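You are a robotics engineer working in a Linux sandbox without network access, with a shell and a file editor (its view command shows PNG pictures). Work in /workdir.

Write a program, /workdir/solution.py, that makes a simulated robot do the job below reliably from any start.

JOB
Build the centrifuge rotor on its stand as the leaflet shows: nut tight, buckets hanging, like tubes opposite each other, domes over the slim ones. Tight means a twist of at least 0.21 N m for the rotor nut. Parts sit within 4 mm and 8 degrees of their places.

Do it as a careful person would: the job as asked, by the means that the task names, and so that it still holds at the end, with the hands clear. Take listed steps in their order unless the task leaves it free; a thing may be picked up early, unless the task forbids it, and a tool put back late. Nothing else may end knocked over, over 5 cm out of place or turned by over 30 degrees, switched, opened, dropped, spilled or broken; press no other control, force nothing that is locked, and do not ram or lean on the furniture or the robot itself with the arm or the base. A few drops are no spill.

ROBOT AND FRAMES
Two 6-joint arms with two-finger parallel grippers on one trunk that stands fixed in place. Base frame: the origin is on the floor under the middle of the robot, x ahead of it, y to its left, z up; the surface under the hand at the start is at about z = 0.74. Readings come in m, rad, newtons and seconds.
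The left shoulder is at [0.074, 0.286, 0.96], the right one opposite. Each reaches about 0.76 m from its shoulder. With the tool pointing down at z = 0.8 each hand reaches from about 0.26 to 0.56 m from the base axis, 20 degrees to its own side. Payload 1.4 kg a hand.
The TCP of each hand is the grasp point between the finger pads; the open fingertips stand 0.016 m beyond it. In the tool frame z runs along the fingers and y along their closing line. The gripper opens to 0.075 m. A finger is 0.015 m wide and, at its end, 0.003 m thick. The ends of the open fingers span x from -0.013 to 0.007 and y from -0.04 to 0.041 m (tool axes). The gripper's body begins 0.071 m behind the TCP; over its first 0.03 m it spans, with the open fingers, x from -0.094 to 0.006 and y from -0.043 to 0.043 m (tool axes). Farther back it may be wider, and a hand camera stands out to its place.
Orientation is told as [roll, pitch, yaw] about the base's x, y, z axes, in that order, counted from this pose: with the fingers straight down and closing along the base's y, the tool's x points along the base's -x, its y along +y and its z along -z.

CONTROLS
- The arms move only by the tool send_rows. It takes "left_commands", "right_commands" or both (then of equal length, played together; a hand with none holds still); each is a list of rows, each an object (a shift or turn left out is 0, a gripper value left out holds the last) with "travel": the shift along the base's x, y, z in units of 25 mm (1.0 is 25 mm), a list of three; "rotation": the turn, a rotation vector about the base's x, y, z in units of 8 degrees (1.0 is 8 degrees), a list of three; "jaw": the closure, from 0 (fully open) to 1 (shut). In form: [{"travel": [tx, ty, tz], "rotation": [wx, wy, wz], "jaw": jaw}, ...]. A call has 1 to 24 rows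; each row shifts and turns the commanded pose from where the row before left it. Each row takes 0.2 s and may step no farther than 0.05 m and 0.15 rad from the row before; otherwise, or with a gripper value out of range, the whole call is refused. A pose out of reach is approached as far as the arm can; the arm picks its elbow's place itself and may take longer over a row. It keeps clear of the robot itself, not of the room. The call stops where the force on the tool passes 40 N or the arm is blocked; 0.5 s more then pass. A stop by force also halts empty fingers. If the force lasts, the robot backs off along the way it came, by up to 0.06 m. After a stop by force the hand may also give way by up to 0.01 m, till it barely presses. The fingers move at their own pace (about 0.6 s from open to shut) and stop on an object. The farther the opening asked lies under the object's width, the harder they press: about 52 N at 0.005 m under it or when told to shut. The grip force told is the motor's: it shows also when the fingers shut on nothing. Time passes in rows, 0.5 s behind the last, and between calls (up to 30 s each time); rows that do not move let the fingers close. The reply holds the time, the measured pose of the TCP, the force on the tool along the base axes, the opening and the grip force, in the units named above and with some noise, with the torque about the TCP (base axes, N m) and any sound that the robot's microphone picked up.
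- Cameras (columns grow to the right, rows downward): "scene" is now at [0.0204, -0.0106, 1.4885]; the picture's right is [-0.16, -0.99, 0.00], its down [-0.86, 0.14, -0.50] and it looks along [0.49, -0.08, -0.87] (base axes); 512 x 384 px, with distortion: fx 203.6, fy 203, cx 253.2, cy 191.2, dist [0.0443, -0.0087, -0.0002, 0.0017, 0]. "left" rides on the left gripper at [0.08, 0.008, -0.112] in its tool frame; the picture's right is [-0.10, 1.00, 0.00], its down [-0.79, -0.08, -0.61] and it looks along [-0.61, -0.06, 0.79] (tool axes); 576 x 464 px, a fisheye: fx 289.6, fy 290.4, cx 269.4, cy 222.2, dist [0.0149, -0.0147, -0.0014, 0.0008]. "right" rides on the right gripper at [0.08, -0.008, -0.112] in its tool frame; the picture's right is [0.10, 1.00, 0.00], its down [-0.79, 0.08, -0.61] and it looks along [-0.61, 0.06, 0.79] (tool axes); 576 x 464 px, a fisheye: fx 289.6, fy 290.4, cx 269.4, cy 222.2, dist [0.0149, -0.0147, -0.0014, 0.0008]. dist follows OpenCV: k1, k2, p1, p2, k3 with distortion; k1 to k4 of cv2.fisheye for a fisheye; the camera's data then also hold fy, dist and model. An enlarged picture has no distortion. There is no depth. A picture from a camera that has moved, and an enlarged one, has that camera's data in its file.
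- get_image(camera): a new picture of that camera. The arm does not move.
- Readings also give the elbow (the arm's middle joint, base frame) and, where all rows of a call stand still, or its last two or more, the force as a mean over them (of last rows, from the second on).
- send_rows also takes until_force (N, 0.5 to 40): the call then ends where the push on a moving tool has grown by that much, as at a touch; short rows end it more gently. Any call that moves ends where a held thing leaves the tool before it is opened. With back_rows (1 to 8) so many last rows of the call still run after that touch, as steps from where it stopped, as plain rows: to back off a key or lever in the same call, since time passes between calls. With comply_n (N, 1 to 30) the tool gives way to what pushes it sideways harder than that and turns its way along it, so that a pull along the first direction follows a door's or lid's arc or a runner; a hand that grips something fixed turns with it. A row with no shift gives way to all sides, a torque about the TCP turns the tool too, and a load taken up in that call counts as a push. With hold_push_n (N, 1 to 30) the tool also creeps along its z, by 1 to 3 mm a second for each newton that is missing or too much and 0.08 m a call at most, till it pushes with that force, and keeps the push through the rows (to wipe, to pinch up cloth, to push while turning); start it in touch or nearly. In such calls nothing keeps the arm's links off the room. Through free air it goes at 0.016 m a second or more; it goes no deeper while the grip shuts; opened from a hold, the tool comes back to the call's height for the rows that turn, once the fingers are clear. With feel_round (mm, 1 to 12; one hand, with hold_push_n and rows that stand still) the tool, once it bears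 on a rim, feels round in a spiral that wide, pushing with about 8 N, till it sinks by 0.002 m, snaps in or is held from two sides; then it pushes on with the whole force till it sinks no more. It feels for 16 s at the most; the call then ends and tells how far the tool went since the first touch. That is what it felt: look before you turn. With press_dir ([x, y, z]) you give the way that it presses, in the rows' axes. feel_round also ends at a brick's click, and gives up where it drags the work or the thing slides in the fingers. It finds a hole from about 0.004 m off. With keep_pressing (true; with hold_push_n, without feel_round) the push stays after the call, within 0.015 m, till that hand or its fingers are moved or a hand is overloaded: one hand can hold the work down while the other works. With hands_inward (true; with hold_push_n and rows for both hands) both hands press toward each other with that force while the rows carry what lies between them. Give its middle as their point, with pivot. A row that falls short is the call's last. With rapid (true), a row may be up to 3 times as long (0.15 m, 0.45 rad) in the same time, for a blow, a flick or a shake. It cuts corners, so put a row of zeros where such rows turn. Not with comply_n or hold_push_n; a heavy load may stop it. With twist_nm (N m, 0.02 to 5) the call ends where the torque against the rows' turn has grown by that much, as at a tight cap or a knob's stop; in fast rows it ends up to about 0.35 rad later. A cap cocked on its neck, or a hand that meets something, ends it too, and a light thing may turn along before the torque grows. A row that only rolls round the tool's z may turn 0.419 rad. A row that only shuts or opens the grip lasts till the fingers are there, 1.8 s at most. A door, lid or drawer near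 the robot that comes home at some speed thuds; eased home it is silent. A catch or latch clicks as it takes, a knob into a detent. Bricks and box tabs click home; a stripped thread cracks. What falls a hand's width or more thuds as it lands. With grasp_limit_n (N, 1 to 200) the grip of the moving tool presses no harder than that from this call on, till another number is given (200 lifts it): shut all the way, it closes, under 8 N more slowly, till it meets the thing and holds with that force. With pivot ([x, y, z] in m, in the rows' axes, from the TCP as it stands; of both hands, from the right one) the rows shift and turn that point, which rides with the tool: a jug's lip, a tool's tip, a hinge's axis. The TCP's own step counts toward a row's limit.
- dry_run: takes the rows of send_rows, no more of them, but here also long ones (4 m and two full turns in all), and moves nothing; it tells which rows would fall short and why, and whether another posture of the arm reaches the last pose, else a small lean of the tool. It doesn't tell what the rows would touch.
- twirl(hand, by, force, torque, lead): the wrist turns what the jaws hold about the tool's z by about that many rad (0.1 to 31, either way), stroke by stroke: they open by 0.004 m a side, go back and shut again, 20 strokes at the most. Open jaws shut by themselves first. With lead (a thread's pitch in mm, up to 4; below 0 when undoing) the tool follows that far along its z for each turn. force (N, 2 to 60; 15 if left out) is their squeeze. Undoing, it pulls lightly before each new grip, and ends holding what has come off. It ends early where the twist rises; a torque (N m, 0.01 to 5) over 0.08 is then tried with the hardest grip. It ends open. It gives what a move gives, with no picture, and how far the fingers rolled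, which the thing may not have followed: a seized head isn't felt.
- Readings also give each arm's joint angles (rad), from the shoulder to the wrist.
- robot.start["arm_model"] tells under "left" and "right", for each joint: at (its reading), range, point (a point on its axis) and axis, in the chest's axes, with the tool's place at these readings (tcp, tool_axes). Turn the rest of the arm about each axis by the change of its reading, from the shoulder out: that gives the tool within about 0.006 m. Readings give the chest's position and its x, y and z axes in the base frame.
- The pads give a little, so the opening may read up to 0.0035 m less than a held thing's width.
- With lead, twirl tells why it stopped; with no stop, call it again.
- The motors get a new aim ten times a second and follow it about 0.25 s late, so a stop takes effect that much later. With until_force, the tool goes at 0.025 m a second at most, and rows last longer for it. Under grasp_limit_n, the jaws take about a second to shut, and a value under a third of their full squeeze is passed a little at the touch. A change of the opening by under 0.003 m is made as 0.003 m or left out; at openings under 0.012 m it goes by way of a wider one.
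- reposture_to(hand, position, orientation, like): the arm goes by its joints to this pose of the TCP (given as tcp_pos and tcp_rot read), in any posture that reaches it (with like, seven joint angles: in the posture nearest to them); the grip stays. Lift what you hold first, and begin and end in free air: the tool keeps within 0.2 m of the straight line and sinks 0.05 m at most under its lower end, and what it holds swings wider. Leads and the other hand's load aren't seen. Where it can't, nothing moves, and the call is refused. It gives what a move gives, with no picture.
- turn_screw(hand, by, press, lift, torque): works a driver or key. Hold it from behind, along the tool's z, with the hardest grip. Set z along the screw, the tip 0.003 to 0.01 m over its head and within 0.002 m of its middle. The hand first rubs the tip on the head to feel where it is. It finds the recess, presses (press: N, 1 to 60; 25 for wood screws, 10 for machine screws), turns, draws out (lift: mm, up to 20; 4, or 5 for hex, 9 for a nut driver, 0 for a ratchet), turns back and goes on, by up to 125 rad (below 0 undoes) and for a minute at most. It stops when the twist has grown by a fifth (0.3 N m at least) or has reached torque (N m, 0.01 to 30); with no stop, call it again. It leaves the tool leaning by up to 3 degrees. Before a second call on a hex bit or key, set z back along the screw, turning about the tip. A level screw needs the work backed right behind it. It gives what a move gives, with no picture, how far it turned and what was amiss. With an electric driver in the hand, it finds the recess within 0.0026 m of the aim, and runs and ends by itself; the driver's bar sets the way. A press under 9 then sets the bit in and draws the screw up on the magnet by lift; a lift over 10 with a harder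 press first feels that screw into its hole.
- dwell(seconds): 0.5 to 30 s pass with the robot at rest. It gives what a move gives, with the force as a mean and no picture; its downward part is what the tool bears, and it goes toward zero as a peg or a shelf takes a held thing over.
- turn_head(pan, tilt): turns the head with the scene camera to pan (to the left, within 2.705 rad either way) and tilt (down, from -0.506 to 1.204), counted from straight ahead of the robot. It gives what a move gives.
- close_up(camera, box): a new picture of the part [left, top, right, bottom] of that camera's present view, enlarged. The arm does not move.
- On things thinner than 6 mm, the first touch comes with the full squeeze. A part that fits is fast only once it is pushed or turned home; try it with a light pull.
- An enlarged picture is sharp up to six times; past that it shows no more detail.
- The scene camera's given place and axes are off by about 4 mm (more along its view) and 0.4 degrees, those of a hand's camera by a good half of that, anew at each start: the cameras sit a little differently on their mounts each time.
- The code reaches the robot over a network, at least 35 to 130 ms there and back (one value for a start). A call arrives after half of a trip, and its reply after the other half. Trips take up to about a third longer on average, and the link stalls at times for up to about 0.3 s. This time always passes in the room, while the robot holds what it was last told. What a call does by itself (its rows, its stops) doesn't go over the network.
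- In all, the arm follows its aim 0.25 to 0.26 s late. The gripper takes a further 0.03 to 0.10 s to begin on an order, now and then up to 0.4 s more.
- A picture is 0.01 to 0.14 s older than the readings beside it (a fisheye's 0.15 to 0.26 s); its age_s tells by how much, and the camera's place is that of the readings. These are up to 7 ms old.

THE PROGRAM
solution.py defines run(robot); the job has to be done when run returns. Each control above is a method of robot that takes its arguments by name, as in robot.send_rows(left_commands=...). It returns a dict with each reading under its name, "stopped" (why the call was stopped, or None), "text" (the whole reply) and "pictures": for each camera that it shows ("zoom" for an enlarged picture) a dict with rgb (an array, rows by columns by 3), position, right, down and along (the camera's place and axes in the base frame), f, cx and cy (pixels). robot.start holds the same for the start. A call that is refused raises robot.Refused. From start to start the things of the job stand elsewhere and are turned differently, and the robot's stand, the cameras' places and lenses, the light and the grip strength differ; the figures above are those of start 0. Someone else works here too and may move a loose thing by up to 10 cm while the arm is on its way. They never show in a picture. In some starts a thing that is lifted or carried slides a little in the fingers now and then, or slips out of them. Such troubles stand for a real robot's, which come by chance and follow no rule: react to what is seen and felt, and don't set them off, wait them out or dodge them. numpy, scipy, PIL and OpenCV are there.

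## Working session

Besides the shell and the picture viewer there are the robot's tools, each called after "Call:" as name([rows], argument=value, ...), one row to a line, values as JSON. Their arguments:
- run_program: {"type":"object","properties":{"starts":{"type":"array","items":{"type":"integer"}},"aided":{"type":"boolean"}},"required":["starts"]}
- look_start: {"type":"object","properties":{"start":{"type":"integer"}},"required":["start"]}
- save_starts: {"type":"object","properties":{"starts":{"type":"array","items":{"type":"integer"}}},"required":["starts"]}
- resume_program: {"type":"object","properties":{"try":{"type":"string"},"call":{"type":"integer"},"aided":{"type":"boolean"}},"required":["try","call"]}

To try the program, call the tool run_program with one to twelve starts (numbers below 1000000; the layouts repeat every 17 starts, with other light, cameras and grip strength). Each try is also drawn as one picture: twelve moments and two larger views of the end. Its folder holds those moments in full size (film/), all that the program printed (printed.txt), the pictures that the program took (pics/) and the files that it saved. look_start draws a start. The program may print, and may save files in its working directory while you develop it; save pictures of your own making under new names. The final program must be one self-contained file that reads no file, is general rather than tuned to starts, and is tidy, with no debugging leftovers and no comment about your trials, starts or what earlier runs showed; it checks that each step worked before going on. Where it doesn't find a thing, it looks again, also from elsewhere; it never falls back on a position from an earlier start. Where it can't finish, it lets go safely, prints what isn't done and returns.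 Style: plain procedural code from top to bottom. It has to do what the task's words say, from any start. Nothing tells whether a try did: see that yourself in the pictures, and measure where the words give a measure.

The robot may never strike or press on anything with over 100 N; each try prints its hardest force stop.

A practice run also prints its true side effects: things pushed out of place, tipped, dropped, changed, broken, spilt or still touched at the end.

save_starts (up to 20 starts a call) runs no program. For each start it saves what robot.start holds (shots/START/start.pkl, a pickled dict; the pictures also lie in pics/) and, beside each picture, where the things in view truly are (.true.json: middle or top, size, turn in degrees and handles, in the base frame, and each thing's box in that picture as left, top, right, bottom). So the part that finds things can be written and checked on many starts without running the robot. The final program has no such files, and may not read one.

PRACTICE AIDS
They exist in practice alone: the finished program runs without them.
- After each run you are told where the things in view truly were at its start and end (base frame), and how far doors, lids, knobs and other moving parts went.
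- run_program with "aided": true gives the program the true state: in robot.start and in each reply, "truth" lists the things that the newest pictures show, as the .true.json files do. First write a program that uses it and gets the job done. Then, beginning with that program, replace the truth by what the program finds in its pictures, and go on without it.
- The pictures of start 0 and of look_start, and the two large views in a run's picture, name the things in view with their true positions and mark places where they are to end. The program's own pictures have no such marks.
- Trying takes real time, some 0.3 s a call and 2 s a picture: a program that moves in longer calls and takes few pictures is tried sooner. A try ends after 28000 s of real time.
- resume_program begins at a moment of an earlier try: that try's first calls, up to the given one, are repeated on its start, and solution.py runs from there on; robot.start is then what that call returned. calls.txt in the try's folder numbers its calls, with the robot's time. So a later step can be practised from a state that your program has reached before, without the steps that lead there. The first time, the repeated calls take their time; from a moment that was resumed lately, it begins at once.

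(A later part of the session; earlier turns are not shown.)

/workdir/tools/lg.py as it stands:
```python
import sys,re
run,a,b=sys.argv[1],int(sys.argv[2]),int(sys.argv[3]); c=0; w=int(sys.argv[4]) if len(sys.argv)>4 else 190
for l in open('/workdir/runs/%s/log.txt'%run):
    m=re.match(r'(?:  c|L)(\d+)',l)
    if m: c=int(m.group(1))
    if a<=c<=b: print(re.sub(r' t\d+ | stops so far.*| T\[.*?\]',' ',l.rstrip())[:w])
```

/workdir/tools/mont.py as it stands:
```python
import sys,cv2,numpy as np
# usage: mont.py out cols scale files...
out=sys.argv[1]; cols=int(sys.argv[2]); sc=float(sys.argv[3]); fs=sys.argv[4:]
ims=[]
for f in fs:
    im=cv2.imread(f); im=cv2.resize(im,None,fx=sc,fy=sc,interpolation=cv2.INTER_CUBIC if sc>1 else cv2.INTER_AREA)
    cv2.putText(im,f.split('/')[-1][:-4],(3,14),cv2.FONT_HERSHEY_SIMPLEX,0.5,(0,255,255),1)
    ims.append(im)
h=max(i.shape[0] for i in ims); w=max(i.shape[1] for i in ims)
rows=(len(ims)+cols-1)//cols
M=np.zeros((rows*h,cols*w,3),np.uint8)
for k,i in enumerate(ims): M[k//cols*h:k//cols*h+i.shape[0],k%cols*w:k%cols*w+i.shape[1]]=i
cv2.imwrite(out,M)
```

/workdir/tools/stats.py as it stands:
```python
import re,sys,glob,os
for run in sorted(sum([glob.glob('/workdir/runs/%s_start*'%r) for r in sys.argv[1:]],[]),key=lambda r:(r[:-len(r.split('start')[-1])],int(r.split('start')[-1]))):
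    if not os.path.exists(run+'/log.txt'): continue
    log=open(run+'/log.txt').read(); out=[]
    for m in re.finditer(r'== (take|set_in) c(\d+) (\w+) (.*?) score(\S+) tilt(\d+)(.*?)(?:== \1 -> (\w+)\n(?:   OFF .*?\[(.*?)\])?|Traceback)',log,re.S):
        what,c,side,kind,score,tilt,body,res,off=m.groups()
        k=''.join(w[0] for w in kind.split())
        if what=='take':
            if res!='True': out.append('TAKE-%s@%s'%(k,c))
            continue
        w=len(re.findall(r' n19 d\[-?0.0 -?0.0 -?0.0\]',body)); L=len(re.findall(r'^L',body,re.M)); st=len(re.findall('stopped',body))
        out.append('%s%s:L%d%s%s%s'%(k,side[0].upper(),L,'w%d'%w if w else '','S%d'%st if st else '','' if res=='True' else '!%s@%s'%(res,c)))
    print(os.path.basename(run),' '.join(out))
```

Call:
run_program(starts=[100,101,102,103,104,105,106,107,108,109,110,111], aided=true)

```text
start 100: the program ran to its end; ended at 1082 s after 658 calls; force stops 0; side effects: none; picture: runs/027_start100/film.png
truly, at the start (base frame, m): rotor stand middle [0.506, -0.093, 0.804], turned -110.0 degrees; rotor yoke middle [0.395, 0.176, 0.755], turned -85.0 degrees; rotor bucket middle [0.676, 0.278, 0.784], turned -59.0 degrees; blue tube adapter middle [0.337, -0.156, 0.787], turned -88.0 degrees; wide spin tube middle [0.553, -0.258, 0.803], turned -83.0 degrees; rotor bucket middle [0.556, 0.232, 0.784], turned -66.0 degrees; yellow tube adapter middle [0.474, -0.395, 0.787], turned -86.0 degrees; slim spin tube middle [0.56, -0.316, 0.803], turned -83.0 degrees; aerosol dome middle [0.309, -0.24, 0.77], turned -116.0 degrees; rotor bucket middle [0.56, 0.124, 0.784], turned -94.0 degrees; blue tube adapter middle [0.546, -0.501, 0.787], turned -87.0 degrees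; wide spin tube middle [0.567, -0.373, 0.803], turned -83.0 degrees; rotor bucket middle [0.587, 0.041, 0.784], turned -109.0 degrees; yellow tube adapter middle [0.46, -0.323, 0.787], turned -108.0 degrees; slim spin tube middle [0.574, -0.431, 0.803], turned -83.0 degrees; aerosol dome middle [0.34, -0.349, 0.77], turned -81.0 degrees
truly, at the end (base frame, m): rotor stand middle [0.506, -0.093, 0.804], turned -110.0 degrees; rotor yoke middle [0.505, -0.094, 0.84], turned -110.0 degrees; rotor bucket middle [0.48, -0.164, 0.814], turned -110.0 degrees; blue tube adapter middle [0.481, -0.164, 0.822], turned -104.0 degrees; wide spin tube middle [0.481, -0.163, 0.84], turned -68.0 degrees; rotor bucket middle [0.576, -0.119, 0.814], turned -21.0 degrees; yellow tube adapter middle [0.576, -0.119, 0.822], turned -56.0 degrees; slim spin tube middle [0.435, -0.069, 0.84], turned -48.0 degrees; aerosol dome middle [0.434, -0.068, 0.879], turned -111.0 degrees; rotor bucket middle [0.434, -0.068, 0.814], turned 159.0 degrees; blue tube adapter middle [0.532, -0.023, 0.822], turned -34.0 degrees; wide spin tube middle [0.533, -0.022, 0.84], turned -43.0 degrees; rotor bucket middle [0.532, -0.023, 0.814], turned -111.0 degrees; yellow tube adapter middle [0.435, -0.069, 0.822], turned -73.0 degrees; slim spin tube middle [0.577, -0.118, 0.84], turned -49.0 degrees; aerosol dome middle [0.576, -0.12, 0.879], turned -51.0 degrees
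The nut is tightened with 0.43 N m.
DONE

start 101: the program ran to its end; ended at 1348 s after 835 calls; force stops 0; side effects: none; picture: runs/027_start101/film.png
truly, at the start (base frame, m): rotor stand middle [0.488, -0.024, 0.804], turned -76.0 degrees; rotor yoke middle [0.412, 0.213, 0.755], turned -83.0 degrees; rotor bucket middle [0.572, 0.361, 0.784], turned -96.0 degrees; blue tube adapter middle [0.52, -0.176, 0.787], turned -87.0 degrees; wide spin tube middle [0.57, -0.276, 0.803], turned -91.0 degrees; rotor bucket middle [0.581, 0.267, 0.784], turned -88.0 degrees; yellow tube adapter middle [0.464, -0.346, 0.787], turned -101.0 degrees; slim spin tube middle [0.568, -0.334, 0.803], turned -91.0 degrees; aerosol dome middle [0.348, -0.196, 0.77], turned -73.0 degrees; rotor bucket middle [0.585, 0.196, 0.784], turned -94.0 degrees; blue tube adapter middle [0.44, -0.472, 0.787], turned -83.0 degrees; wide spin tube middle [0.567, -0.392, 0.803], turned -91.0 degrees; rotor bucket middle [0.573, 0.102, 0.784], turned -95.0 degrees; yellow tube adapter middle [0.434, -0.28, 0.787], turned -100.0 degrees; slim spin tube middle [0.566, -0.45, 0.803], turned -91.0 degrees; aerosol dome middle [0.347, -0.282, 0.77], turned -79.0 degrees
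truly, at the end (base frame, m): rotor stand middle [0.488, -0.024, 0.804], turned -77.0 degrees; rotor yoke middle [0.488, -0.024, 0.84], turned -77.0 degrees; rotor bucket middle [0.472, 0.049, 0.814], turned -77.0 degrees; blue tube adapter middle [0.438, -0.132, 0.761], turned -120.0 degrees; wide spin tube middle [0.417, -0.041, 0.84], turned -57.0 degrees; rotor bucket middle [0.416, -0.041, 0.814], turned -167.0 degrees; yellow tube adapter middle [0.473, 0.05, 0.822], turned -51.0 degrees; slim spin tube middle [0.503, -0.096, 0.84], turned -62.0 degrees; aerosol dome middle [0.472, 0.051, 0.879], turned -53.0 degrees; rotor bucket middle [0.561, -0.008, 0.814], turned -167.0 degrees; blue tube adapter middle [0.416, -0.041, 0.822], turned -23.0 degrees; wide spin tube middle [0.558, -0.01, 0.834], turned -53.0 degrees; rotor bucket middle [0.504, -0.097, 0.814], turned -77.0 degrees; yellow tube adapter middle [0.504, -0.096, 0.822], turned -77.0 degrees; slim spin tube middle [0.473, 0.05, 0.84], turned -32.0 degrees; aerosol dome middle [0.504, -0.097, 0.879], turned -58.0 degrees
The nut is tightened with 0.48 N m.
DONE

start 102: the program ran to its end; ended at 1098 s after 690 calls; force stops 0; side effects: none; picture: runs/027_start102/film.png
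truly, at the start (base frame, m): rotor stand middle [0.485, -0.025, 0.804], turned -75.0 degrees; rotor yoke middle [0.391, 0.235, 0.755], turned -115.0 degrees; rotor bucket middle [0.66, 0.364, 0.784], turned -120.0 degrees; blue tube adapter middle [0.452, -0.164, 0.787], turned -77.0 degrees; wide spin tube middle [0.57, -0.194, 0.803], turned -90.0 degrees; rotor bucket middle [0.628, 0.271, 0.784], turned -71.0 degrees; yellow tube adapter middle [0.457, -0.355, 0.787], turned -83.0 degrees; aerosol dome middle [0.344, -0.126, 0.77], turned -54.0 degrees; rotor bucket middle [0.575, 0.184, 0.784], turned -85.0 degrees; blue tube adapter middle [0.359, -0.448, 0.787], turned -124.0 degrees; wide spin tube middle [0.569, -0.31, 0.803], turned -90.0 degrees; rotor bucket middle [0.598, 0.105, 0.784], turned -92.0 degrees; yellow tube adapter middle [0.424, -0.282, 0.787], turned -92.0 degrees; slim spin tube middle [0.569, -0.368, 0.803], turned -90.0 degrees; aerosol dome middle [0.308, -0.282, 0.77], turned -98.0 degrees; rotor nut middle [0.3, -0.371, 0.749], turned -31.0 degrees
truly, at the end (base frame, m): rotor stand middle [0.485, -0.026, 0.804], turned -75.0 degrees; rotor yoke middle [0.485, -0.026, 0.84], turned -165.0 degrees; rotor bucket middle [0.503, -0.098, 0.814], turned -76.0 degrees; blue tube adapter middle [0.558, -0.007, 0.822], turned -69.0 degrees; wide spin tube middle [0.559, -0.006, 0.84], turned -70.0 degrees; rotor bucket middle [0.558, -0.007, 0.814], turned -165.0 degrees; yellow tube adapter middle [0.465, 0.045, 0.822], turned -34.0 degrees; slim spin tube middle [0.502, -0.099, 0.84], turned -70.0 degrees; aerosol dome middle [0.466, 0.045, 0.879], turned -55.0 degrees; rotor bucket middle [0.465, 0.046, 0.814], turned -75.0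 degrees; blue tube adapter middle [0.413, -0.045, 0.822], turned -59.0 degrees; wide spin tube middle [0.414, -0.045, 0.84], turned -58.0 degrees; rotor bucket middle [0.413, -0.046, 0.814], turned -166.0 degrees; yellow tube adapter middle [0.502, -0.098, 0.822], turned -68.0 degrees; slim spin tube middle [0.465, 0.045, 0.84], turned -41.0 degrees; aerosol dome middle [0.503, -0.098, 0.879], turned -112.0 degrees
The nut is tightened with 0.44 N m.
DONE

start 103: the program ran to its end; ended at 828 s after 455 calls; force stops 0; side effects: none; picture: runs/027_start103/film.png
truly, at the start (base frame, m): rotor stand middle [0.471, -0.087, 0.804], turned -86.0 degrees; rotor yoke middle [0.378, 0.234, 0.755], turned -72.0 degrees; rotor bucket middle [0.606, 0.347, 0.784], turned -99.0 degrees; blue tube adapter middle [0.49, -0.202, 0.787], turned -85.0 degrees; wide spin tube middle [0.608, -0.197, 0.803], turned -93.0 degrees; rotor bucket middle [0.562, 0.263, 0.784], turned -81.0 degrees; yellow tube adapter middle [0.491, -0.361, 0.787], turned -100.0 degrees; slim spin tube middle [0.605, -0.255, 0.803], turned -93.0 degrees; aerosol dome middle [0.333, -0.19, 0.77], turned -69.0 degrees; rotor bucket middle [0.577, 0.184, 0.784], turned -96.0 degrees; blue tube adapter middle [0.33, -0.453, 0.787], turned -70.0 degrees; wide spin tube middle [0.601, -0.313, 0.803], turned -93.0 degrees; rotor bucket middle [0.568, 0.071, 0.784], turned -79.0 degrees; yellow tube adapter middle [0.446, -0.294, 0.787], turned -99.0 degrees; slim spin tube middle [0.598, -0.371, 0.803], turned -93.0 degrees; aerosol dome middle [0.366, -0.3, 0.77], turned -108.0 degrees
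truly, at the end (base frame, m): rotor stand middle [0.471, -0.087, 0.804], turned -86.0 degrees; rotor yoke middle [0.471, -0.087, 0.84], turned -86.0 degrees; rotor bucket middle [0.597, -0.145, 0.773], turned -81.0 degrees; blue tube adapter middle [0.527, -0.274, 0.787], turned -95.0 degrees; wide spin tube middle [0.608, -0.197, 0.803], turned -93.0 degrees; rotor bucket middle [0.466, -0.013, 0.814], turned -86.0 degrees; yellow tube adapter middle [0.491, -0.361, 0.787], turned -100.0 degrees; slim spin tube middle [0.605, -0.255, 0.803], turned -93.0 degrees; aerosol dome middle [0.333, -0.19, 0.77], turned -69.0 degrees; rotor bucket middle [0.546, -0.083, 0.814], turned -177.0 degrees; blue tube adapter middle [0.33, -0.453, 0.787], turned -70.0 degrees; wide spin tube middle [0.601, -0.313, 0.803], turned -93.0 degrees; rotor bucket middle [0.476, -0.161, 0.814], turned -86.0 degrees; yellow tube adapter middle [0.446, -0.294, 0.787], turned -99.0 degrees; slim spin tube middle [0.598, -0.371, 0.803], turned -93.0 degrees; aerosol dome middle [0.366, -0.3, 0.77], turned -108.0 degrees
The nut is tightened with 0.54 N m.
FAIL hang_buckets Unfinished('a bucket could not be put into its place')

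start 104: the program ran to its end; ended at 1163 s after 714 calls; force stops 0; side effects: none; picture: runs/027_start104/film.png
truly, at the start (base frame, m): rotor stand middle [0.469, -0.076, 0.804], turned -82.0 degrees; rotor yoke middle [0.377, 0.189, 0.755], turned -96.0 degrees; rotor bucket middle [0.487, 0.355, 0.784], turned -101.0 degrees; blue tube adapter middle [0.545, -0.192, 0.787], turned -68.0 degrees; wide spin tube middle [0.576, -0.275, 0.803], turned -77.0 degrees; rotor bucket middle [0.594, 0.274, 0.784], turned -122.0 degrees; yellow tube adapter middle [0.478, -0.354, 0.787], turned -86.0 degrees; slim spin tube middle [0.589, -0.331, 0.803], turned -77.0 degrees; aerosol dome middle [0.312, -0.167, 0.77], turned -107.0 degrees; rotor bucket middle [0.562, 0.185, 0.784], turned -86.0 degrees; blue tube adapter middle [0.387, -0.461, 0.787], turned -68.0 degrees; wide spin tube middle [0.602, -0.388, 0.803], turned -77.0 degrees; rotor bucket middle [0.57, 0.1, 0.784], turned -111.0 degrees; yellow tube adapter middle [0.488, -0.283, 0.787], turned -83.0 degrees; slim spin tube middle [0.616, -0.444, 0.803], turned -77.0 degrees; aerosol dome middle [0.405, -0.293, 0.77], turned -96.0 degrees
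truly, at the end (base frame, m): rotor stand middle [0.469, -0.076, 0.804], turned -82.0 degrees; rotor yoke middle [0.469, -0.076, 0.84], turned -82.0 degrees; rotor bucket middle [0.458, -0.002, 0.814], turned -83.0 degrees; blue tube adapter middle [0.544, -0.064, 0.822], turned -26.0 degrees; wide spin tube middle [0.395, -0.086, 0.84], turned -41.0 degrees; rotor bucket middle [0.543, -0.065, 0.814], turned -172.0 degrees; yellow tube adapter middle [0.479, -0.15, 0.822], turned -61.0 degrees; slim spin tube middle [0.479, -0.15, 0.84], turned -52.0 degrees; aerosol dome middle [0.479, -0.149, 0.879], turned -118.0 degrees; rotor bucket middle [0.394, -0.087, 0.814], turned -173.0 degrees; blue tube adapter middle [0.395, -0.086, 0.822], turned -8.0 degrees; wide spin tube middle [0.544, -0.064, 0.84], turned -42.0 degrees; rotor bucket middle [0.48, -0.15, 0.814], turned -83.0 degrees; yellow tube adapter middle [0.458, -0.002, 0.822], turned -49.0 degrees; slim spin tube middle [0.459, -0.001, 0.84], turned -30.0 degrees; aerosol dome middle [0.458, -0.001, 0.879], turned -63.0 degrees
The nut is tightened with 0.46 N m.
DONE

start 105: the program ran to its end; ended at 1087 s after 650 calls; force stops 0; side effects: none; picture: runs/027_start105/film.png
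truly, at the start (base frame, m): rotor stand middle [0.473, -0.048, 0.804], turned -122.0 degrees; rotor yoke middle [0.365, 0.222, 0.755], turned -85.0 degrees; rotor bucket middle [0.556, 0.343, 0.784], turned -94.0 degrees; blue tube adapter middle [0.429, -0.175, 0.787], turned -96.0 degrees; wide spin tube middle [0.539, -0.252, 0.803], turned -74.0 degrees; rotor bucket middle [0.658, 0.269, 0.784], turned -58.0 degrees; yellow tube adapter middle [0.447, -0.358, 0.787], turned -88.0 degrees; slim spin tube middle [0.555, -0.308, 0.803], turned -74.0 degrees; aerosol dome middle [0.346, -0.192, 0.77], turned -100.0 degrees; rotor bucket middle [0.539, 0.197, 0.784], turned -79.0 degrees; blue tube adapter middle [0.43, -0.44, 0.787], turned -67.0 degrees; wide spin tube middle [0.571, -0.364, 0.803], turned -74.0 degrees; rotor bucket middle [0.581, 0.1, 0.784], turned -111.0 degrees; yellow tube adapter middle [0.429, -0.267, 0.787], turned -89.0 degrees; slim spin tube middle [0.587, -0.419, 0.803], turned -74.0 degrees; aerosol dome middle [0.328, -0.31, 0.77], turned -91.0 degrees
truly, at the end (base frame, m): rotor stand middle [0.472, -0.049, 0.804], turned -123.0 degrees; rotor yoke middle [0.473, -0.048, 0.84], turned -123.0 degrees; rotor bucket middle [0.41, -0.007, 0.814], turned 147.0 degrees; blue tube adapter middle [0.431, -0.112, 0.822], turned -136.0 degrees; wide spin tube middle [0.43, -0.112, 0.84], turned -54.0 degrees; rotor bucket middle [0.431, -0.111, 0.814], turned -123.0 degrees; yellow tube adapter middle [0.537, -0.088, 0.822], turned -53.0 degrees; slim spin tube middle [0.41, -0.006, 0.84], turned -34.0 degrees; aerosol dome middle [0.536, -0.089, 0.879], turned -98.0 degrees; rotor bucket middle [0.536, -0.089, 0.814], turned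 -33.0 degrees; blue tube adapter middle [0.513, 0.015, 0.822], turned -7.0 degrees; wide spin tube middle [0.513, 0.015, 0.84], turned -24.0 degrees; rotor bucket middle [0.513, 0.014, 0.814], turned -123.0 degrees; yellow tube adapter middle [0.41, -0.007, 0.822], turned -53.0 degrees; slim spin tube middle [0.537, -0.089, 0.84], turned -33.0 degrees; aerosol dome middle [0.409, -0.007, 0.879], turned -46.0 degrees
The nut is tightened with 0.50 N m.
DONE

start 106: the program ran to its end; ended at 1029 s after 643 calls; force stops 0; side effects: none; picture: runs/027_start106/film.png
truly, at the start (base frame, m): rotor stand middle [0.474, -0.09, 0.804], turned -118.0 degrees; rotor yoke middle [0.393, 0.125, 0.755], turned -98.0 degrees; rotor bucket middle [0.538, 0.305, 0.784], turned -95.0 degrees; blue tube adapter middle [0.328, -0.132, 0.787], turned -77.0 degrees; wide spin tube middle [0.543, -0.28, 0.803], turned -91.0 degrees; rotor bucket middle [0.66, 0.231, 0.784], turned -60.0 degrees; yellow tube adapter middle [0.453, -0.401, 0.787], turned -91.0 degrees; slim spin tube middle [0.542, -0.338, 0.803], turned -91.0 degrees; aerosol dome middle [0.306, -0.25, 0.77], turned -79.0 degrees; rotor bucket middle [0.577, 0.14, 0.784], turned -86.0 degrees; blue tube adapter middle [0.34, -0.511, 0.787], turned -82.0 degrees; wide spin tube middle [0.54, -0.396, 0.803], turned -91.0 degrees; rotor bucket middle [0.566, 0.04, 0.784], turned -85.0 degrees; yellow tube adapter middle [0.446, -0.324, 0.787], turned -84.0 degrees; slim spin tube middle [0.539, -0.454, 0.803], turned -91.0 degrees; aerosol dome middle [0.304, -0.344, 0.77], turned -79.0 degrees
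truly, at the end (base frame, m): rotor stand middle [0.474, -0.09, 0.804], turned -118.0 degrees; rotor yoke middle [0.474, -0.09, 0.84], turned -118.0 degrees; rotor bucket middle [0.407, -0.056, 0.814], turned 152.0 degrees; blue tube adapter middle [0.44, -0.156, 0.822], turned -87.0 degrees; wide spin tube middle [0.441, -0.155, 0.84], turned -71.0 degrees; rotor bucket middle [0.539, -0.125, 0.814], turned -29.0 degrees; yellow tube adapter middle [0.539, -0.125, 0.822], turned -56.0 degrees; slim spin tube middle [0.408, -0.056, 0.84], turned -51.0 degrees; aerosol dome middle [0.539, -0.125, 0.879], turned -100.0 degrees; rotor bucket middle [0.51, -0.024, 0.814], turned -118.0 degrees; blue tube adapter middle [0.51, -0.024, 0.822], turned -14.0 degrees; wide spin tube middle [0.511, -0.024, 0.84], turned -46.0 degrees; rotor bucket middle [0.44, -0.156, 0.814], turned -118.0 degrees; yellow tube adapter middle [0.407, -0.055, 0.822], turned -43.0 degrees; slim spin tube middle [0.538, -0.126, 0.84], turned -52.0 degrees; aerosol dome middle [0.406, -0.055, 0.879], turned -5.0 degrees
The nut is tightened with 0.52 N m.
DONE

start 107: the program ran to its end; ended at 993 s after 615 calls; force stops 0; side effects: none; picture: runs/027_start107/film.png
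truly, at the start (base frame, m): rotor stand middle [0.469, -0.065, 0.804], turned -117.0 degrees; rotor yoke middle [0.387, 0.174, 0.755], turned -86.0 degrees; rotor bucket middle [0.56, 0.385, 0.784], turned -127.0 degrees; blue tube adapter middle [0.427, -0.201, 0.787], turned -84.0 degrees; wide spin tube middle [0.546, -0.235, 0.803], turned -84.0 degrees; rotor bucket middle [0.663, 0.272, 0.784], turned -82.0 degrees; yellow tube adapter middle [0.438, -0.352, 0.787], turned -115.0 degrees; slim spin tube middle [0.552, -0.293, 0.803], turned -84.0 degrees; aerosol dome middle [0.335, -0.127, 0.77], turned -69.0 degrees; rotor bucket middle [0.541, 0.184, 0.784], turned -88.0 degrees; blue tube adapter middle [0.451, -0.453, 0.787], turned -80.0 degrees; wide spin tube middle [0.558, -0.35, 0.803], turned -84.0 degrees; rotor bucket middle [0.551, 0.107, 0.784], turned -99.0 degrees; yellow tube adapter middle [0.444, -0.275, 0.787], turned -84.0 degrees; slim spin tube middle [0.563, -0.408, 0.803], turned -84.0 degrees; aerosol dome middle [0.308, -0.265, 0.77], turned -58.0 degrees
truly, at the end (base frame, m): rotor stand middle [0.469, -0.065, 0.804], turned -117.0 degrees; rotor yoke middle [0.469, -0.065, 0.84], turned -117.0 degrees; rotor bucket middle [0.535, -0.098, 0.814], turned 153.0 degrees; blue tube adapter middle [0.434, -0.131, 0.822], turned -59.0 degrees; wide spin tube middle [0.434, -0.131, 0.84], turned -64.0 degrees; rotor bucket middle [0.435, -0.131, 0.814], turned -117.0 degrees; yellow tube adapter middle [0.403, -0.032, 0.822], turned -65.0 degrees; slim spin tube middle [0.404, -0.031, 0.84], turned -43.0 degrees; aerosol dome middle [0.536, -0.099, 0.879], turned -75.0 degrees; rotor bucket middle [0.402, -0.031, 0.814],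 turned 152.0 degrees; blue tube adapter middle [0.502, 0.003, 0.822], turned -25.0 degrees; wide spin tube middle [0.502, 0.003, 0.84], turned -45.0 degrees; rotor bucket middle [0.502, 0.002, 0.814], turned -117.0 degrees; yellow tube adapter middle [0.536, -0.098, 0.822], turned -64.0 degrees; slim spin tube middle [0.537, -0.098, 0.84], turned -44.0 degrees; aerosol dome middle [0.403, -0.031, 0.879], turned -53.0 degrees
The nut is tightened with 0.53 N m.
DONE

start 108: the program ran to its end; ended at 1018 s after 620 calls; force stops 0; side effects: none; picture: runs/027_start108/film.png
truly, at the start (base frame, m): rotor stand middle [0.502, -0.03, 0.804], turned -117.0 degrees; rotor yoke middle [0.362, 0.18, 0.755], turned -88.0 degrees; rotor bucket middle [0.636, 0.356, 0.784], turned -119.0 degrees; blue tube adapter middle [0.453, -0.163, 0.787], turned -67.0 degrees; wide spin tube middle [0.566, -0.221, 0.803], turned -85.0 degrees; rotor bucket middle [0.498, 0.331, 0.784], turned -117.0 degrees; yellow tube adapter middle [0.484, -0.351, 0.787], turned -97.0 degrees; slim spin tube middle [0.571, -0.278, 0.803], turned -85.0 degrees; aerosol dome middle [0.334, -0.129, 0.77], turned -102.0 degrees; rotor bucket middle [0.57, 0.231, 0.784], turned -96.0 degrees; blue tube adapter middle [0.407, -0.469, 0.787], turned -106.0 degrees; wide spin tube middle [0.576, -0.336, 0.803], turned -85.0 degrees; rotor bucket middle [0.55, 0.152, 0.784], turned -100.0 degrees; yellow tube adapter middle [0.432, -0.287, 0.787], turned -95.0 degrees; slim spin tube middle [0.581, -0.394, 0.803], turned -85.0 degrees; aerosol dome middle [0.331, -0.282, 0.77], turned -116.0 degrees
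truly, at the end (base frame, m): rotor stand middle [0.502, -0.029, 0.804], turned -117.0 degrees; rotor yoke middle [0.503, -0.029, 0.84], turned -119.0 degrees; rotor bucket middle [0.569, -0.065, 0.814], turned 151.0 degrees; blue tube adapter middle [0.539, 0.037, 0.822], turned -58.0 degrees; wide spin tube middle [0.54, 0.037, 0.84], turned -56.0 degrees; rotor bucket middle [0.437, 0.006, 0.814], turned 151.0 degrees; yellow tube adapter middle [0.57, -0.064, 0.822], turned -66.0 degrees; slim spin tube middle [0.438, 0.007, 0.84], turned -50.0 degrees; aerosol dome middle [0.569, -0.065, 0.879], turned -117.0 degrees; rotor bucket middle [0.468, -0.095, 0.814], turned -119.0 degrees; blue tube adapter middle [0.468, -0.094, 0.822], turned -51.0 degrees; wide spin tube middle [0.469, -0.094, 0.84], turned -50.0 degrees; rotor bucket middle [0.539, 0.037, 0.814], turned -118.0 degrees; yellow tube adapter middle [0.437, 0.007, 0.822], turned -61.0 degrees; slim spin tube middle [0.57, -0.064, 0.84], turned -51.0 degrees; aerosol dome middle [0.436, 0.007, 0.879], turned -86.0 degrees
The nut is tightened with 0.47 N m.
DONE

start 109: the program ran to its end; ended at 1059 s after 641 calls; force stops 0; side effects: none; picture: runs/027_start109/film.png
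truly, at the start (base frame, m): rotor stand middle [0.494, -0.083, 0.804], turned -93.0 degrees; rotor yoke middle [0.384, 0.178, 0.755], turned -107.0 degrees; rotor bucket middle [0.51, 0.345, 0.784], turned -108.0 degrees; blue tube adapter middle [0.458, -0.235, 0.787], turned -85.0 degrees; wide spin tube middle [0.609, -0.21, 0.803], turned -90.0 degrees; rotor bucket middle [0.636, 0.277, 0.784], turned -75.0 degrees; yellow tube adapter middle [0.427, -0.352, 0.787], turned -108.0 degrees; slim spin tube middle [0.608, -0.268, 0.803], turned -90.0 degrees; aerosol dome middle [0.341, -0.208, 0.77], turned -88.0 degrees; rotor bucket middle [0.585, 0.2, 0.784], turned -90.0 degrees; blue tube adapter middle [0.558, -0.46, 0.787], turned -78.0 degrees; wide spin tube middle [0.608, -0.326, 0.803], turned -90.0 degrees; rotor bucket middle [0.595, 0.085, 0.784], turned -85.0 degrees; yellow tube adapter middle [0.332, -0.14, 0.787], turned -85.0 degrees; slim spin tube middle [0.608, -0.384, 0.803], turned -90.0 degrees; aerosol dome middle [0.323, -0.309, 0.77], turned -115.0 degrees
truly, at the end (base frame, m): rotor stand middle [0.494, -0.083, 0.804], turned -93.0 degrees; rotor yoke middle [0.494, -0.083, 0.84], turned -92.0 degrees; rotor bucket middle [0.419, -0.079, 0.814], turned 177.0 degrees; blue tube adapter middle [0.42, -0.079, 0.822], turned -64.0 degrees; wide spin tube middle [0.571, -0.085, 0.84], turned -80.0 degrees; rotor bucket middle [0.497, -0.008, 0.814], turned -92.0 degrees; yellow tube adapter middle [0.497, -0.008, 0.822], turned -64.0 degrees; slim spin tube middle [0.491, -0.158, 0.84], turned -74.0 degrees; aerosol dome middle [0.496, -0.008, 0.879], turned -70.0 degrees; rotor bucket middle [0.57, -0.085, 0.814], turned 178.0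 degrees; blue tube adapter middle [0.57, -0.085, 0.822], turned -32.0 degrees; wide spin tube middle [0.42, -0.078, 0.84], turned -52.0 degrees; rotor bucket middle [0.49, -0.158, 0.814], turned -93.0 degrees; yellow tube adapter middle [0.491, -0.158, 0.822], turned -96.0 degrees; slim spin tube middle [0.498, -0.008, 0.84], turned -45.0 degrees; aerosol dome middle [0.49, -0.159, 0.879], turned -114.0 degrees
The nut is tightened with 0.49 N m.
DONE

start 110: the program ran to its end; ended at 1048 s after 628 calls; force stops 0; side effects: none; picture: runs/027_start110/film.png
truly, at the start (base frame, m): rotor stand middle [0.5, -0.079, 0.804], turned -53.0 degrees; rotor yoke middle [0.41, 0.178, 0.755], turned -98.0 degrees; rotor bucket middle [0.487, 0.359, 0.784], turned -73.0 degrees; blue tube adapter middle [0.45, -0.207, 0.787], turned -93.0 degrees; wide spin tube middle [0.614, -0.248, 0.803], turned -103.0 degrees; rotor bucket middle [0.578, 0.28, 0.784], turned -88.0 degrees; yellow tube adapter middle [0.466, -0.355, 0.787], turned -73.0 degrees; slim spin tube middle [0.601, -0.304, 0.803], turned -103.0 degrees; aerosol dome middle [0.308, -0.204, 0.77], turned -104.0 degrees; rotor bucket middle [0.573, 0.184, 0.784], turned -79.0 degrees; blue tube adapter middle [0.47, -0.453, 0.787], turned -58.0 degrees; wide spin tube middle [0.588, -0.361, 0.803], turned -103.0 degrees; rotor bucket middle [0.577, 0.067, 0.784], turned -97.0 degrees; yellow tube adapter middle [0.475, -0.284, 0.787], turned -107.0 degrees; slim spin tube middle [0.575, -0.417, 0.803], turned -103.0 degrees; aerosol dome middle [0.338, -0.313, 0.77], turned -79.0 degrees
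truly, at the end (base frame, m): rotor stand middle [0.5, -0.079, 0.804], turned -54.0 degrees; rotor yoke middle [0.5, -0.079, 0.84], turned -143.0 degrees; rotor bucket middle [0.456, -0.018, 0.814], turned -53.0 degrees; blue tube adapter middle [0.439, -0.124, 0.822], turned -104.0 degrees; wide spin tube middle [0.562, -0.034, 0.84], turned -78.0 degrees; rotor bucket middle [0.545, -0.138, 0.814], turned -53.0 degrees; yellow tube adapter middle [0.456, -0.018, 0.822], turned -45.0 degrees; slim spin tube middle [0.546, -0.138, 0.84], turned -83.0 degrees; aerosol dome middle [0.456, -0.018, 0.879], turned -114.0 degrees; rotor bucket middle [0.44, -0.124, 0.814], turned -143.0 degrees; blue tube adapter middle [0.561, -0.034, 0.822], turned -9.0 degrees; wide spin tube middle [0.439, -0.124, 0.84], turned -74.0 degrees; rotor bucket middle [0.561, -0.034, 0.814], turned -143.0 degrees; yellow tube adapter middle [0.546, -0.138, 0.822], turned -86.0 degrees; slim spin tube middle [0.456, -0.017, 0.84], turned -60.0 degrees; aerosol dome middle [0.545, -0.137, 0.879], turned -44.0 degrees
The nut is tightened with 0.59 N m.
DONE

start 111: the program ran to its end; ended at 1127 s after 683 calls; force stops 0; side effects: none; picture: runs/027_start111/film.png
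truly, at the start (base frame, m): rotor stand middle [0.495, -0.053, 0.804], turned -69.0 degrees; rotor yoke middle [0.403, 0.177, 0.755], turned -91.0 degrees; rotor bucket middle [0.52, 0.343, 0.784], turned -89.0 degrees; blue tube adapter middle [0.447, -0.188, 0.787], turned -81.0 degrees; wide spin tube middle [0.614, -0.246, 0.803], turned -103.0 degrees; rotor bucket middle [0.635, 0.28, 0.784], turned -118.0 degrees; yellow tube adapter middle [0.476, -0.362, 0.787], turned -74.0 degrees; slim spin tube middle [0.601, -0.302, 0.803], turned -103.0 degrees; aerosol dome middle [0.358, -0.133, 0.77], turned -97.0 degrees; rotor bucket middle [0.573, 0.189, 0.784], turned -100.0 degrees; blue tube adapter middle [0.405, -0.467, 0.787], turned -95.0 degrees; wide spin tube middle [0.588, -0.359, 0.803], turned -103.0 degrees; rotor bucket middle [0.601, 0.105, 0.784], turned -80.0 degrees; yellow tube adapter middle [0.469, -0.278, 0.787], turned -107.0 degrees; slim spin tube middle [0.574, -0.415, 0.803], turned -103.0 degrees; aerosol dome middle [0.366, -0.218, 0.77], turned -71.0 degrees
truly, at the end (base frame, m): rotor stand middle [0.495, -0.053, 0.804], turned -69.0 degrees; rotor yoke middle [0.495, -0.053, 0.84], turned -159.0 degrees; rotor bucket middle [0.468, 0.017, 0.814], turned -69.0 degrees; blue tube adapter middle [0.566, -0.025, 0.822], turned -71.0 degrees; wide spin tube middle [0.567, -0.025, 0.84], turned -78.0 degrees; rotor bucket middle [0.566, -0.025, 0.814], turned -159.0 degrees; yellow tube adapter middle [0.468, 0.017, 0.822], turned -29.0 degrees; slim spin tube middle [0.469, 0.017, 0.84], turned -63.0 degrees; aerosol dome middle [0.468, 0.016, 0.879], turned -91.0 degrees; rotor bucket middle [0.425, -0.08, 0.814], turned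 -159.0 degrees; blue tube adapter middle [0.426, -0.079, 0.822], turned -35.0 degrees; wide spin tube middle [0.426, -0.079, 0.84], turned -63.0 degrees; rotor bucket middle [0.52, -0.123, 0.814], turned -69.0 degrees; yellow tube adapter middle [0.52, -0.123, 0.822], turned -86.0 degrees; slim spin tube middle [0.521, -0.123, 0.84], turned -68.0 degrees; aerosol dome middle [0.52, -0.123, 0.879], turned -66.0 degrees
The nut is tightened with 0.42 N m.
DONE
```

```bash
cd /workdir; python tools/stats.py 027; grep -n '^== \|OFF\|^####' runs/027_start101/log.txt | sed -n '/insert_adapters/,/insert_tubes/p' | cut -c1-170
```

```text
027_start100 yL:L4 nR:L4 bL:L5 bL:L5 bL:L7 bL:L4 baR:L5 yaR:L5 yaR:L5 baR:L4 wtR:L5 stR:L4 stR:L5 wtR:L5 dR:L5 dR:L4
027_start101 yL:L4 nR:L8w2 bL:L5 bL:L2S2!False@280 bL:L7 bL:L1S2 bL:L5 baR:L1S2 yaR:L4 yaR:L4 baR:L5 wtR:L5!False@494 wtR:L5!False@531 wtR:L6!False@561 wtR:L5!False@598 wtR:L4 stR:L4 stR:L6 wtR:L5 dR:L4 dR:L7w1
027_start102 yL:L4 nR:L4w1 bL:L5 bL:L6 bL:L4 bL:L4 baR:L4 yaR:L5 yaR:L4 baR:L6 wtR:L4 stR:L6 stR:L4 wtR:L5 dR:L2S2!False@608 dR:L7w1 dR:L4
027_start103 baR:L6 yL:L4 nR:L5 bL:L5 bL:L0S2!False@267 bL:L5 bL:L4
027_start104 yL:L5 nR:L7w1 bL:L4 bL:L5 bL:L4 bL:L4 baR:L4 yaR:L5 yaR:L4 baR:L6 wtR:L5 stR:L7 stR:L4 wtR:L5 dR:L11w3 dR:L6
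027_start105 baR:L2S2!False@28 yL:L5 nR:L5 bL:L4 bL:L6 bL:L4 bL:L4 baR:L4 yaR:L4 yaR:L5 baR:L4 wtR:L4 stR:L5 stR:L5 wtR:L5 dR:L6 dR:L4
027_start106 yL:L6S2 nR:L4 bL:L4 bL:L6 bL:L4 bL:L5 yaR:L4 baR:L5 yaR:L4 baR:L4 wtR:L5 stR:L5 stR:L4 wtR:L4 dR:L4 dR:L7w1
027_start107 yL:L5 nR:L4 bL:L5 bL:L5 bL:L4 bL:L4 baR:L4 yaR:L4 yaR:L4 baR:L4 wtR:L4 stR:L4 stR:L4 wtR:L4 dR:L4 dR:L5
027_start108 yL:L5 nR:L6w1 bL:L5 bL:L4 bL:L4 bL:L4 baR:L4 yaR:L4 yaR:L4 baR:L4 wtR:L4 stR:L4 stR:L6 wtR:L5 dR:L4 dR:L4
027_start109 yL:L4 nR:L4 bL:L5 bL:L5 TAKE-b@261 bL:L4 bL:L4 baR:L4 yaR:L4 yaR:L4 baR:L4 wtR:L6 stR:L5 stR:L4 wtR:L5 dR:L4w2 dR:L7w1
027_start110 yL:L4 nR:L4 bL:L6 bL:L4 bL:L5 bL:L5 baR:L6 yaR:L4 yaR:L0S2!False@398 yaR:L4 baR:L4 wtR:L4 stR:L5 stR:L5 wtR:L5 dR:L4 dR:L4
027_start111 TAKE-y@19 yL:L5 nR:L6w1 bL:L6 bL:L5 bL:L4 bL:L4 baR:L5 yaR:L4 yaR:L4 baR:L4 wtR:L4 stR:L6 stR:L5 wtR:L4 dR:L5 dR:L6w1
459:#### insert_adapters
460:== take c381 right blue adapter score1.25 tilt48 take15 put30 seat [562.4 -18.5 775.0] axis [0.0 0.0 1.0]
471:== take -> True
472:== set_in c391 right blue adapter score1.25 tilt48 take15 put30 seat [561.9 -18.7 774.7] axis [0.0 0.0 1.0]
479:== set_in -> True
480:   OFF blue adapter [1.8 -0.7 0.9] match 0.5263157894736842
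483:== take c397 right yellow adapter score1.30 tilt39 take-10 put40 seat [475.2 41.5 774.7] axis [0.0 0.0 1.0]
495:== take -> True
496:== set_in c408 right yellow adapter score1.30 tilt39 take-10 put40 seat [475.2 41.4 774.7] axis [0.0 0.0 1.0]
521:== set_in -> True
522:   OFF yellow adapter [0.8 0.1 0.1] match 0.9666666666666667
525:== take c429 right yellow adapter score1.37 tilt27 take0 put25 seat [503.8 -105.2 775.6] axis [0.0 0.0 1.0]
533:== take -> True
534:== set_in c436 right yellow adapter score1.37 tilt27 take0 put25 seat [502.9 -106.2 776.0] axis [0.0 0.0 1.0]
557:== set_in -> True
558:   OFF yellow adapter [0.5 0.2 0.1] match 0.95
561:== take c455 right blue adapter score1.39 tilt23 take-25 put35 seat [415.1 -46.9 775.3] axis [0.0 0.0 1.0]
571:== take -> True
572:== set_in c464 right blue adapter score1.39 tilt23 take-25 put35 seat [415.1 -46.9 775.3] axis [0.0 0.0 1.0]
599:== set_in -> True
600:   OFF blue adapter [0.3 0.0 0.0] match 0.971830985915493
603:#### insert_tubes
```

```bash
cd /workdir; grep -n '^== \|OFF\|^####' runs/027_start103/log.txt | sed -n '/hang_buckets/,$p' | cut -c1-170
```

```text
262:#### hang_buckets
263:== take c225 left bucket score1.24 tilt48 take-45 put-55 seat [459.5 -174.1 769.8] axis [0.0 0.0 1.0]
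274:== take -> True
275:== set_in c235 left bucket score1.24 tilt48 take-45 put-55 seat [459.6 -174.6 769.6] axis [0.0 0.0 1.0]
304:== set_in -> True
305:   OFF bucket [1.0 -0.1 0.6] match 0.7908496732026143
308:== take c259 left bucket score1.19 tilt48 take45 put-35 seat [534.4 -100.3 769.8] axis [0.0 0.0 1.0]
317:== take -> True
318:== set_in c267 left bucket score1.19 tilt48 take45 put-35 seat [534.4 -100.3 769.8] axis [0.0 0.0 1.0]
322:== set_in -> False
323:   OFF bucket [183.1 93.6 2.3] match None
337:== take c281 left bucket score1.19 tilt51 take5 put-75 seat [534.1 -100.2 769.8] axis [0.0 0.0 1.0]
347:== take -> True
348:== set_in c290 left bucket score1.19 tilt51 take5 put-75 seat [534.1 -100.2 769.8] axis [0.0 0.0 1.0]
375:== set_in -> True
376:   OFF bucket [0.3 0.3 0.1] match 0.8100558659217877
379:== take c312 left bucket score1.36 tilt28 take-20 put-25 seat [460.1 -24.9 769.8] axis [0.0 0.0 1.0]
391:== take -> True
392:== set_in c323 left bucket score1.36 tilt28 take-20 put-25 seat [460.1 -24.8 769.8] axis [0.0 0.0 1.0]
416:== set_in -> True
417:   OFF bucket [0.9 0.1 0.4] match 0.845360824742268
```

```bash
cd /workdir; python tools/lg.py 027_start101 391 397 210 | cut -c1-210; echo; python tools/lg.py 027_start103 267 282 210 | cut -c1-210; echo; python tools/lg.py 027_start103 345 460 210 | grep -v '^  c' | cut -c1-150 | awk 'NR<14 || /bu[2-9][0-9]/' | head -40; python tools/mont.py view/a.png 3 0.85 runs/027_start101/ov/039[2-7].jpg
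```

```text
  c391 r n1 d[0.0 0.0 0.0] r[0.0 0.0 0.0] -> [501.7 -185.3 836.8] F[0.0 -0.6 0.1]  w40.8
== take -> True
== set_in c391 right blue adapter score1.25 tilt48 take15 put30 seat [561.9 -18.7 774.7] axis [0.0 0.0 1.0]
  c392 r n8 d[0.3 -0.5 139.5] r[-0.0 0.0 0.0] -> [501.7 -186.2 967.7] F[-1.3 0.1 0.4]  w11.2 stopped in row 6 (right hand): the held thing left the tool; the commanded pose is now the measured one stopped in ro
  c393 r n10 d[42.5 164.4 13.5] r[0.4 -1.0 15.1] -> [548.5 -23.3 980.3] F[-2.1 0.9 0.5]  w0.0
  c394 r n4 d[0.0 -0.1 20.0] r[0.0 -0.0 -0.0] -> [548.9 -23.5 1002.3] F[-1.8 -1.5 0.0]  w0.0
  c395 r n1 d[0.0 0.0 0.0] r[0.0 0.0 0.0] -> [548.4 -23.5 1001.9] F[-1.9 -0.9 -0.9]  w58.4
  c396 r n6 d[0.1 -0.3 40.0] r[0.0 -0.0 -0.0] -> [548.9 -23.1 1039.2] F[-2.3 -1.2 -1.5]  w58.4
L397 r f689 corr[0.7 -0.0 0.1 0.1 -0.0 0.1] bl4:52
== set_in -> True
   OFF blue adapter [1.8 -0.7 0.9] match 0.5263157894736842
   blue adapter   est [562.1 -20.1 821.3] lean[0.2 -0.9] yaw 14.7 | ([0.438, -0.132, 0.761], -120.0, 90, [0.731, 0.791])
   bucket         est [561.9 -18.5 813.3] lean[-0.0 -0.1] yaw 11.2 | ([0.561, -0.007, 0.814], -167.0, 0, [0.77, 0.858])
== take c397 right yellow adapter score1.30 tilt39 take-10 put40 seat [475.2 41.5 774.7] axis [0.0 0.0 1.0]

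  c267 l n1 d[0.0 0.0 0.0] r[0.0 0.0 0.0] -> [620.7 319.8 833.7] F[-0.6 0.3 0.4]  w48.3
== take -> True
== set_in c267 left bucket score1.19 tilt48 take45 put-35 seat [534.4 -100.3 769.8] axis [0.0 0.0 1.0]
  c268 l n4 d[-0.0 -0.0 22.0] r[-0.0 0.0 0.0] -> [611.9 320.6 838.1] F[0.1 -0.2 -1.9]  w48.3
  c269 l n4 d[8.7 -0.1 18.1] r[0.2 -2.5 0.2] -> [622.1 318.8 858.2] F[-1.4 0.5 -1.1]  w48.3
  c270 l n20 d[-68.7 -422.3 117.2] r[1.9 -1.7 -78.0] -> [572.5 77.2 956.8] F[-1.0 0.8 -1.4]  w14.4 stopped in row 11 (left hand): the held thing left the tool; the commanded pose is now the measured one stopped
== set_in -> False
   OFF bucket [183.1 93.6 2.3] match None
   bucket         est [581.3 76.3 907.3] lean[-42.7 -0.1] yaw 32.6 | ([0.577, 0.184, 0.784], -96.0, 0, [0.74, 0.828])
   yoke           est [459.5 -99.8 840.1] lean[0.1 -0.1] yaw -0.4 | ([0.471, -0.087, 0.84], -86.0, 0, [0.825, 0.855])
  c271 l n15 d[-271.5 184.0 78.5] r[0.2 35.5 -0.8] -> [311.7 279.7 1040.7] F[-0.6 -0.2 0.8]  w74.9
L272 l f289 corr[0.4 -0.0 0.5 0.1 -0.1 -0.2] fi0:92 st2:82 bl4:74 ye5:80 do8:98 nu9:82 wi10:73 wi11:79 sl12:67 sl13:68 yo14:41 bu15:77 bu16:87 bu17:50
L273 l f311 corr[0.1 -0.1 0.1 -0.0 0.1 0.0] st2:92 bl3:81 do7:73 do8:72 yo14:40
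L274 l f307 corr[-0.0 0.0 -0.0 0.0 0.0 0.0]
L275 l f289 corr[-0.1 0.3 -0.1 -0.0 -0.0 0.0] fi0:93 st2:81 bl4:78 ye5:85 do8:95 nu9:79 wi10:71 wi11:77 sl12:72 sl13:66 yo14:41 bu15:76 bu16:85 bu17:50
  c276 l n10 d[-67.1 175.5 -20.0] r[1.3 6.0 -0.0] -> [256.8 449.9 1020.9] F[-0.8 -1.4 -0.8]  w74.9
  c277 r n10 d[35.6 167.7 14.1] r[0.2 -5.1 -0.1] -> [309.2 -280.4 1039.5] F[-0.3 0.5 0.1]  w74.9
L278 r f289 corr[0.1 0.1 0.9 0.1 -0.2 0.1] fi1:91 st2:78 bl3:92 bl4:87 ye5:90 ye6:87 do7:74 do8:68 nu9:77 wi10:78 wi11:76 sl13:68 yo14:63 bu15:76 bu16:75 bu17:77
L279 r f911 corr[0.7 0.1 -0.6 -0.1 0.2 -0.0] st2:89 nu9:94 yo14:86 bu15:80 bu16:87
L280 r f1389 corr[0.3 -0.4 -0.3 -0.0 0.0 0.0] bl4:92 wi10:72 wi11:73 sl13:76 bu17:94
L281 r f289 corr[0.0 0.3 0.5 0.1 -0.1 0.1] fi1:91 st2:80 bl3:90 bl4:92 ye5:89 ye6:87 do7:71 do8:68 nu9:77 wi10:80 wi11:77 sl12:64 sl13:69 yo14:63 bu15:74 bu16:73 bu17:77 bu19:90
== take c281 left bucket score1.19 tilt51 take5 put-75 seat [534.1 -100.2 769.8] axis [0.0 0.0 1.0]
  c282 r n10 d[-37.5 -169.4 -17.0] r[0.2 5.5 -0.3] -> [260.6 -450.4 1022.9] F[-0.8 1.3 -0.7]  w74.9

L347 r f1199 corr[2.1 1.0 -0.5 -0.1 -0.5 0.1] fi1:96 wi10:9 wi11:9 sl13:8 bu19:2
L350 l f289 corr[0.8 0.7 0.4 0.1 0.0 0.1] fi0:96 st2:73 bl4:78 ye5:85 do8:89 nu9:83 wi10:72 wi11:74 sl12:53 sl13:70 yo14:40 bu15:60 bu16:74 bu17:55
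L351 l f312 corr[-0.0 -0.0 0.3 -0.0 0.0 -0.0] st2:91 bl3:84 do7:74 do8:70
L352 l f303 corr[0.0 0.0 0.0 0.0 -0.0 -0.0]
L353 l f299 corr[-0.1 -0.3 0.0 -0.0 -0.0 -0.0] st2:79 bl3:96 ye5:86 do7:69 do8:69 yo14:56 bu16:100
L354 l f319 corr[-0.0 0.0 -0.0 0.0 -0.0 -0.0] bl3:89 do7:71 do8:71
L355 l f289 corr[0.2 0.2 -0.0 0.0 0.0 0.0] fi0:95 st2:68 bl4:81 ye5:86 do8:88 nu9:87 wi10:70 wi11:74 sl12:53 sl13:70 yo14:40 bu15:68 bu16:77 bu17:49
L358 r f289 corr[-1.1 0.2 0.4 0.1 -0.1 0.1] fi1:91 st2:70 bl3:90 bl4:88 ye5:92 ye6:90 do7:76 do8:69 nu9:71 wi10:79 wi11:81 sl12:76 sl13:73 yo14:62 bu1
L359 r f1403 corr[0.5 -0.4 -0.5 -0.0 0.1 0.0] bl4:93 wi10:62 wi11:74 sl13:84 bu17:94
L360 r f289 corr[-0.1 0.1 0.5 0.1 -0.1 0.1] fi1:92 st2:70 bl3:90 bl4:88 ye5:92 ye6:92 do7:72 do8:68 nu9:72 wi10:80 wi11:78 sl12:76 sl13:70 yo14:62 bu1
L362 r f1042 corr[1.9 0.8 -3.8 -0.1 -0.1 -0.0] fi1:96 wi10:9 wi11:7 sl13:5 bu20:8
L365 l f289 corr[-0.1 0.1 0.2 -0.0 0.0 -0.1] fi0:96 st2:66 bl4:81 ye5:89 do8:88 nu9:80 wi10:68 wi11:76 sl12:56 sl13:69 yo14:39 bu15:63 bu16:82 bu17:51
L366 l f309 corr[-0.1 -0.1 0.2 -0.0 -0.0 -0.0] st2:88 bl3:89 do7:70 do8:71 yo14:42
L370 r f668 corr[-0.4 0.7 0.4 -0.1 -0.0 -0.0] fi1:93 bu21:2
L378 r f661 corr[-0.5 0.7 0.4 0.0 -0.0 -0.1] fi1:96 bu22:3
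L386 r f662 corr[-0.7 0.1 0.2 -0.0 0.1 0.0] fi1:93 st2:89 bu16:19 bu23:3
L395 r f663 corr[-0.5 0.2 0.2 -0.0 0.0 0.0] fi1:95 bu24:1
L410 r f1043 corr[2.0 0.7 -2.8 -0.1 -0.2 -0.0] fi1:96 wi10:8 wi11:8 sl13:5 bu25:6
L424 r f1029 corr[5.5 2.3 5.3 -0.2 -1.2 0.1] fi1:95 wi10:93 wi11:69 sl13:89 bu26:6
L439 r f1033 corr[4.0 0.5 6.7 -0.1 -1.7 0.0] fi1:96 wi10:11 wi11:25 sl13:5 bu27:9
L454 r f1022 corr[-3.1 0.7 -9.3 -0.1 1.3 -0.1] fi1:96 wi10:20 wi11:6 sl13:5 bu28:7
```

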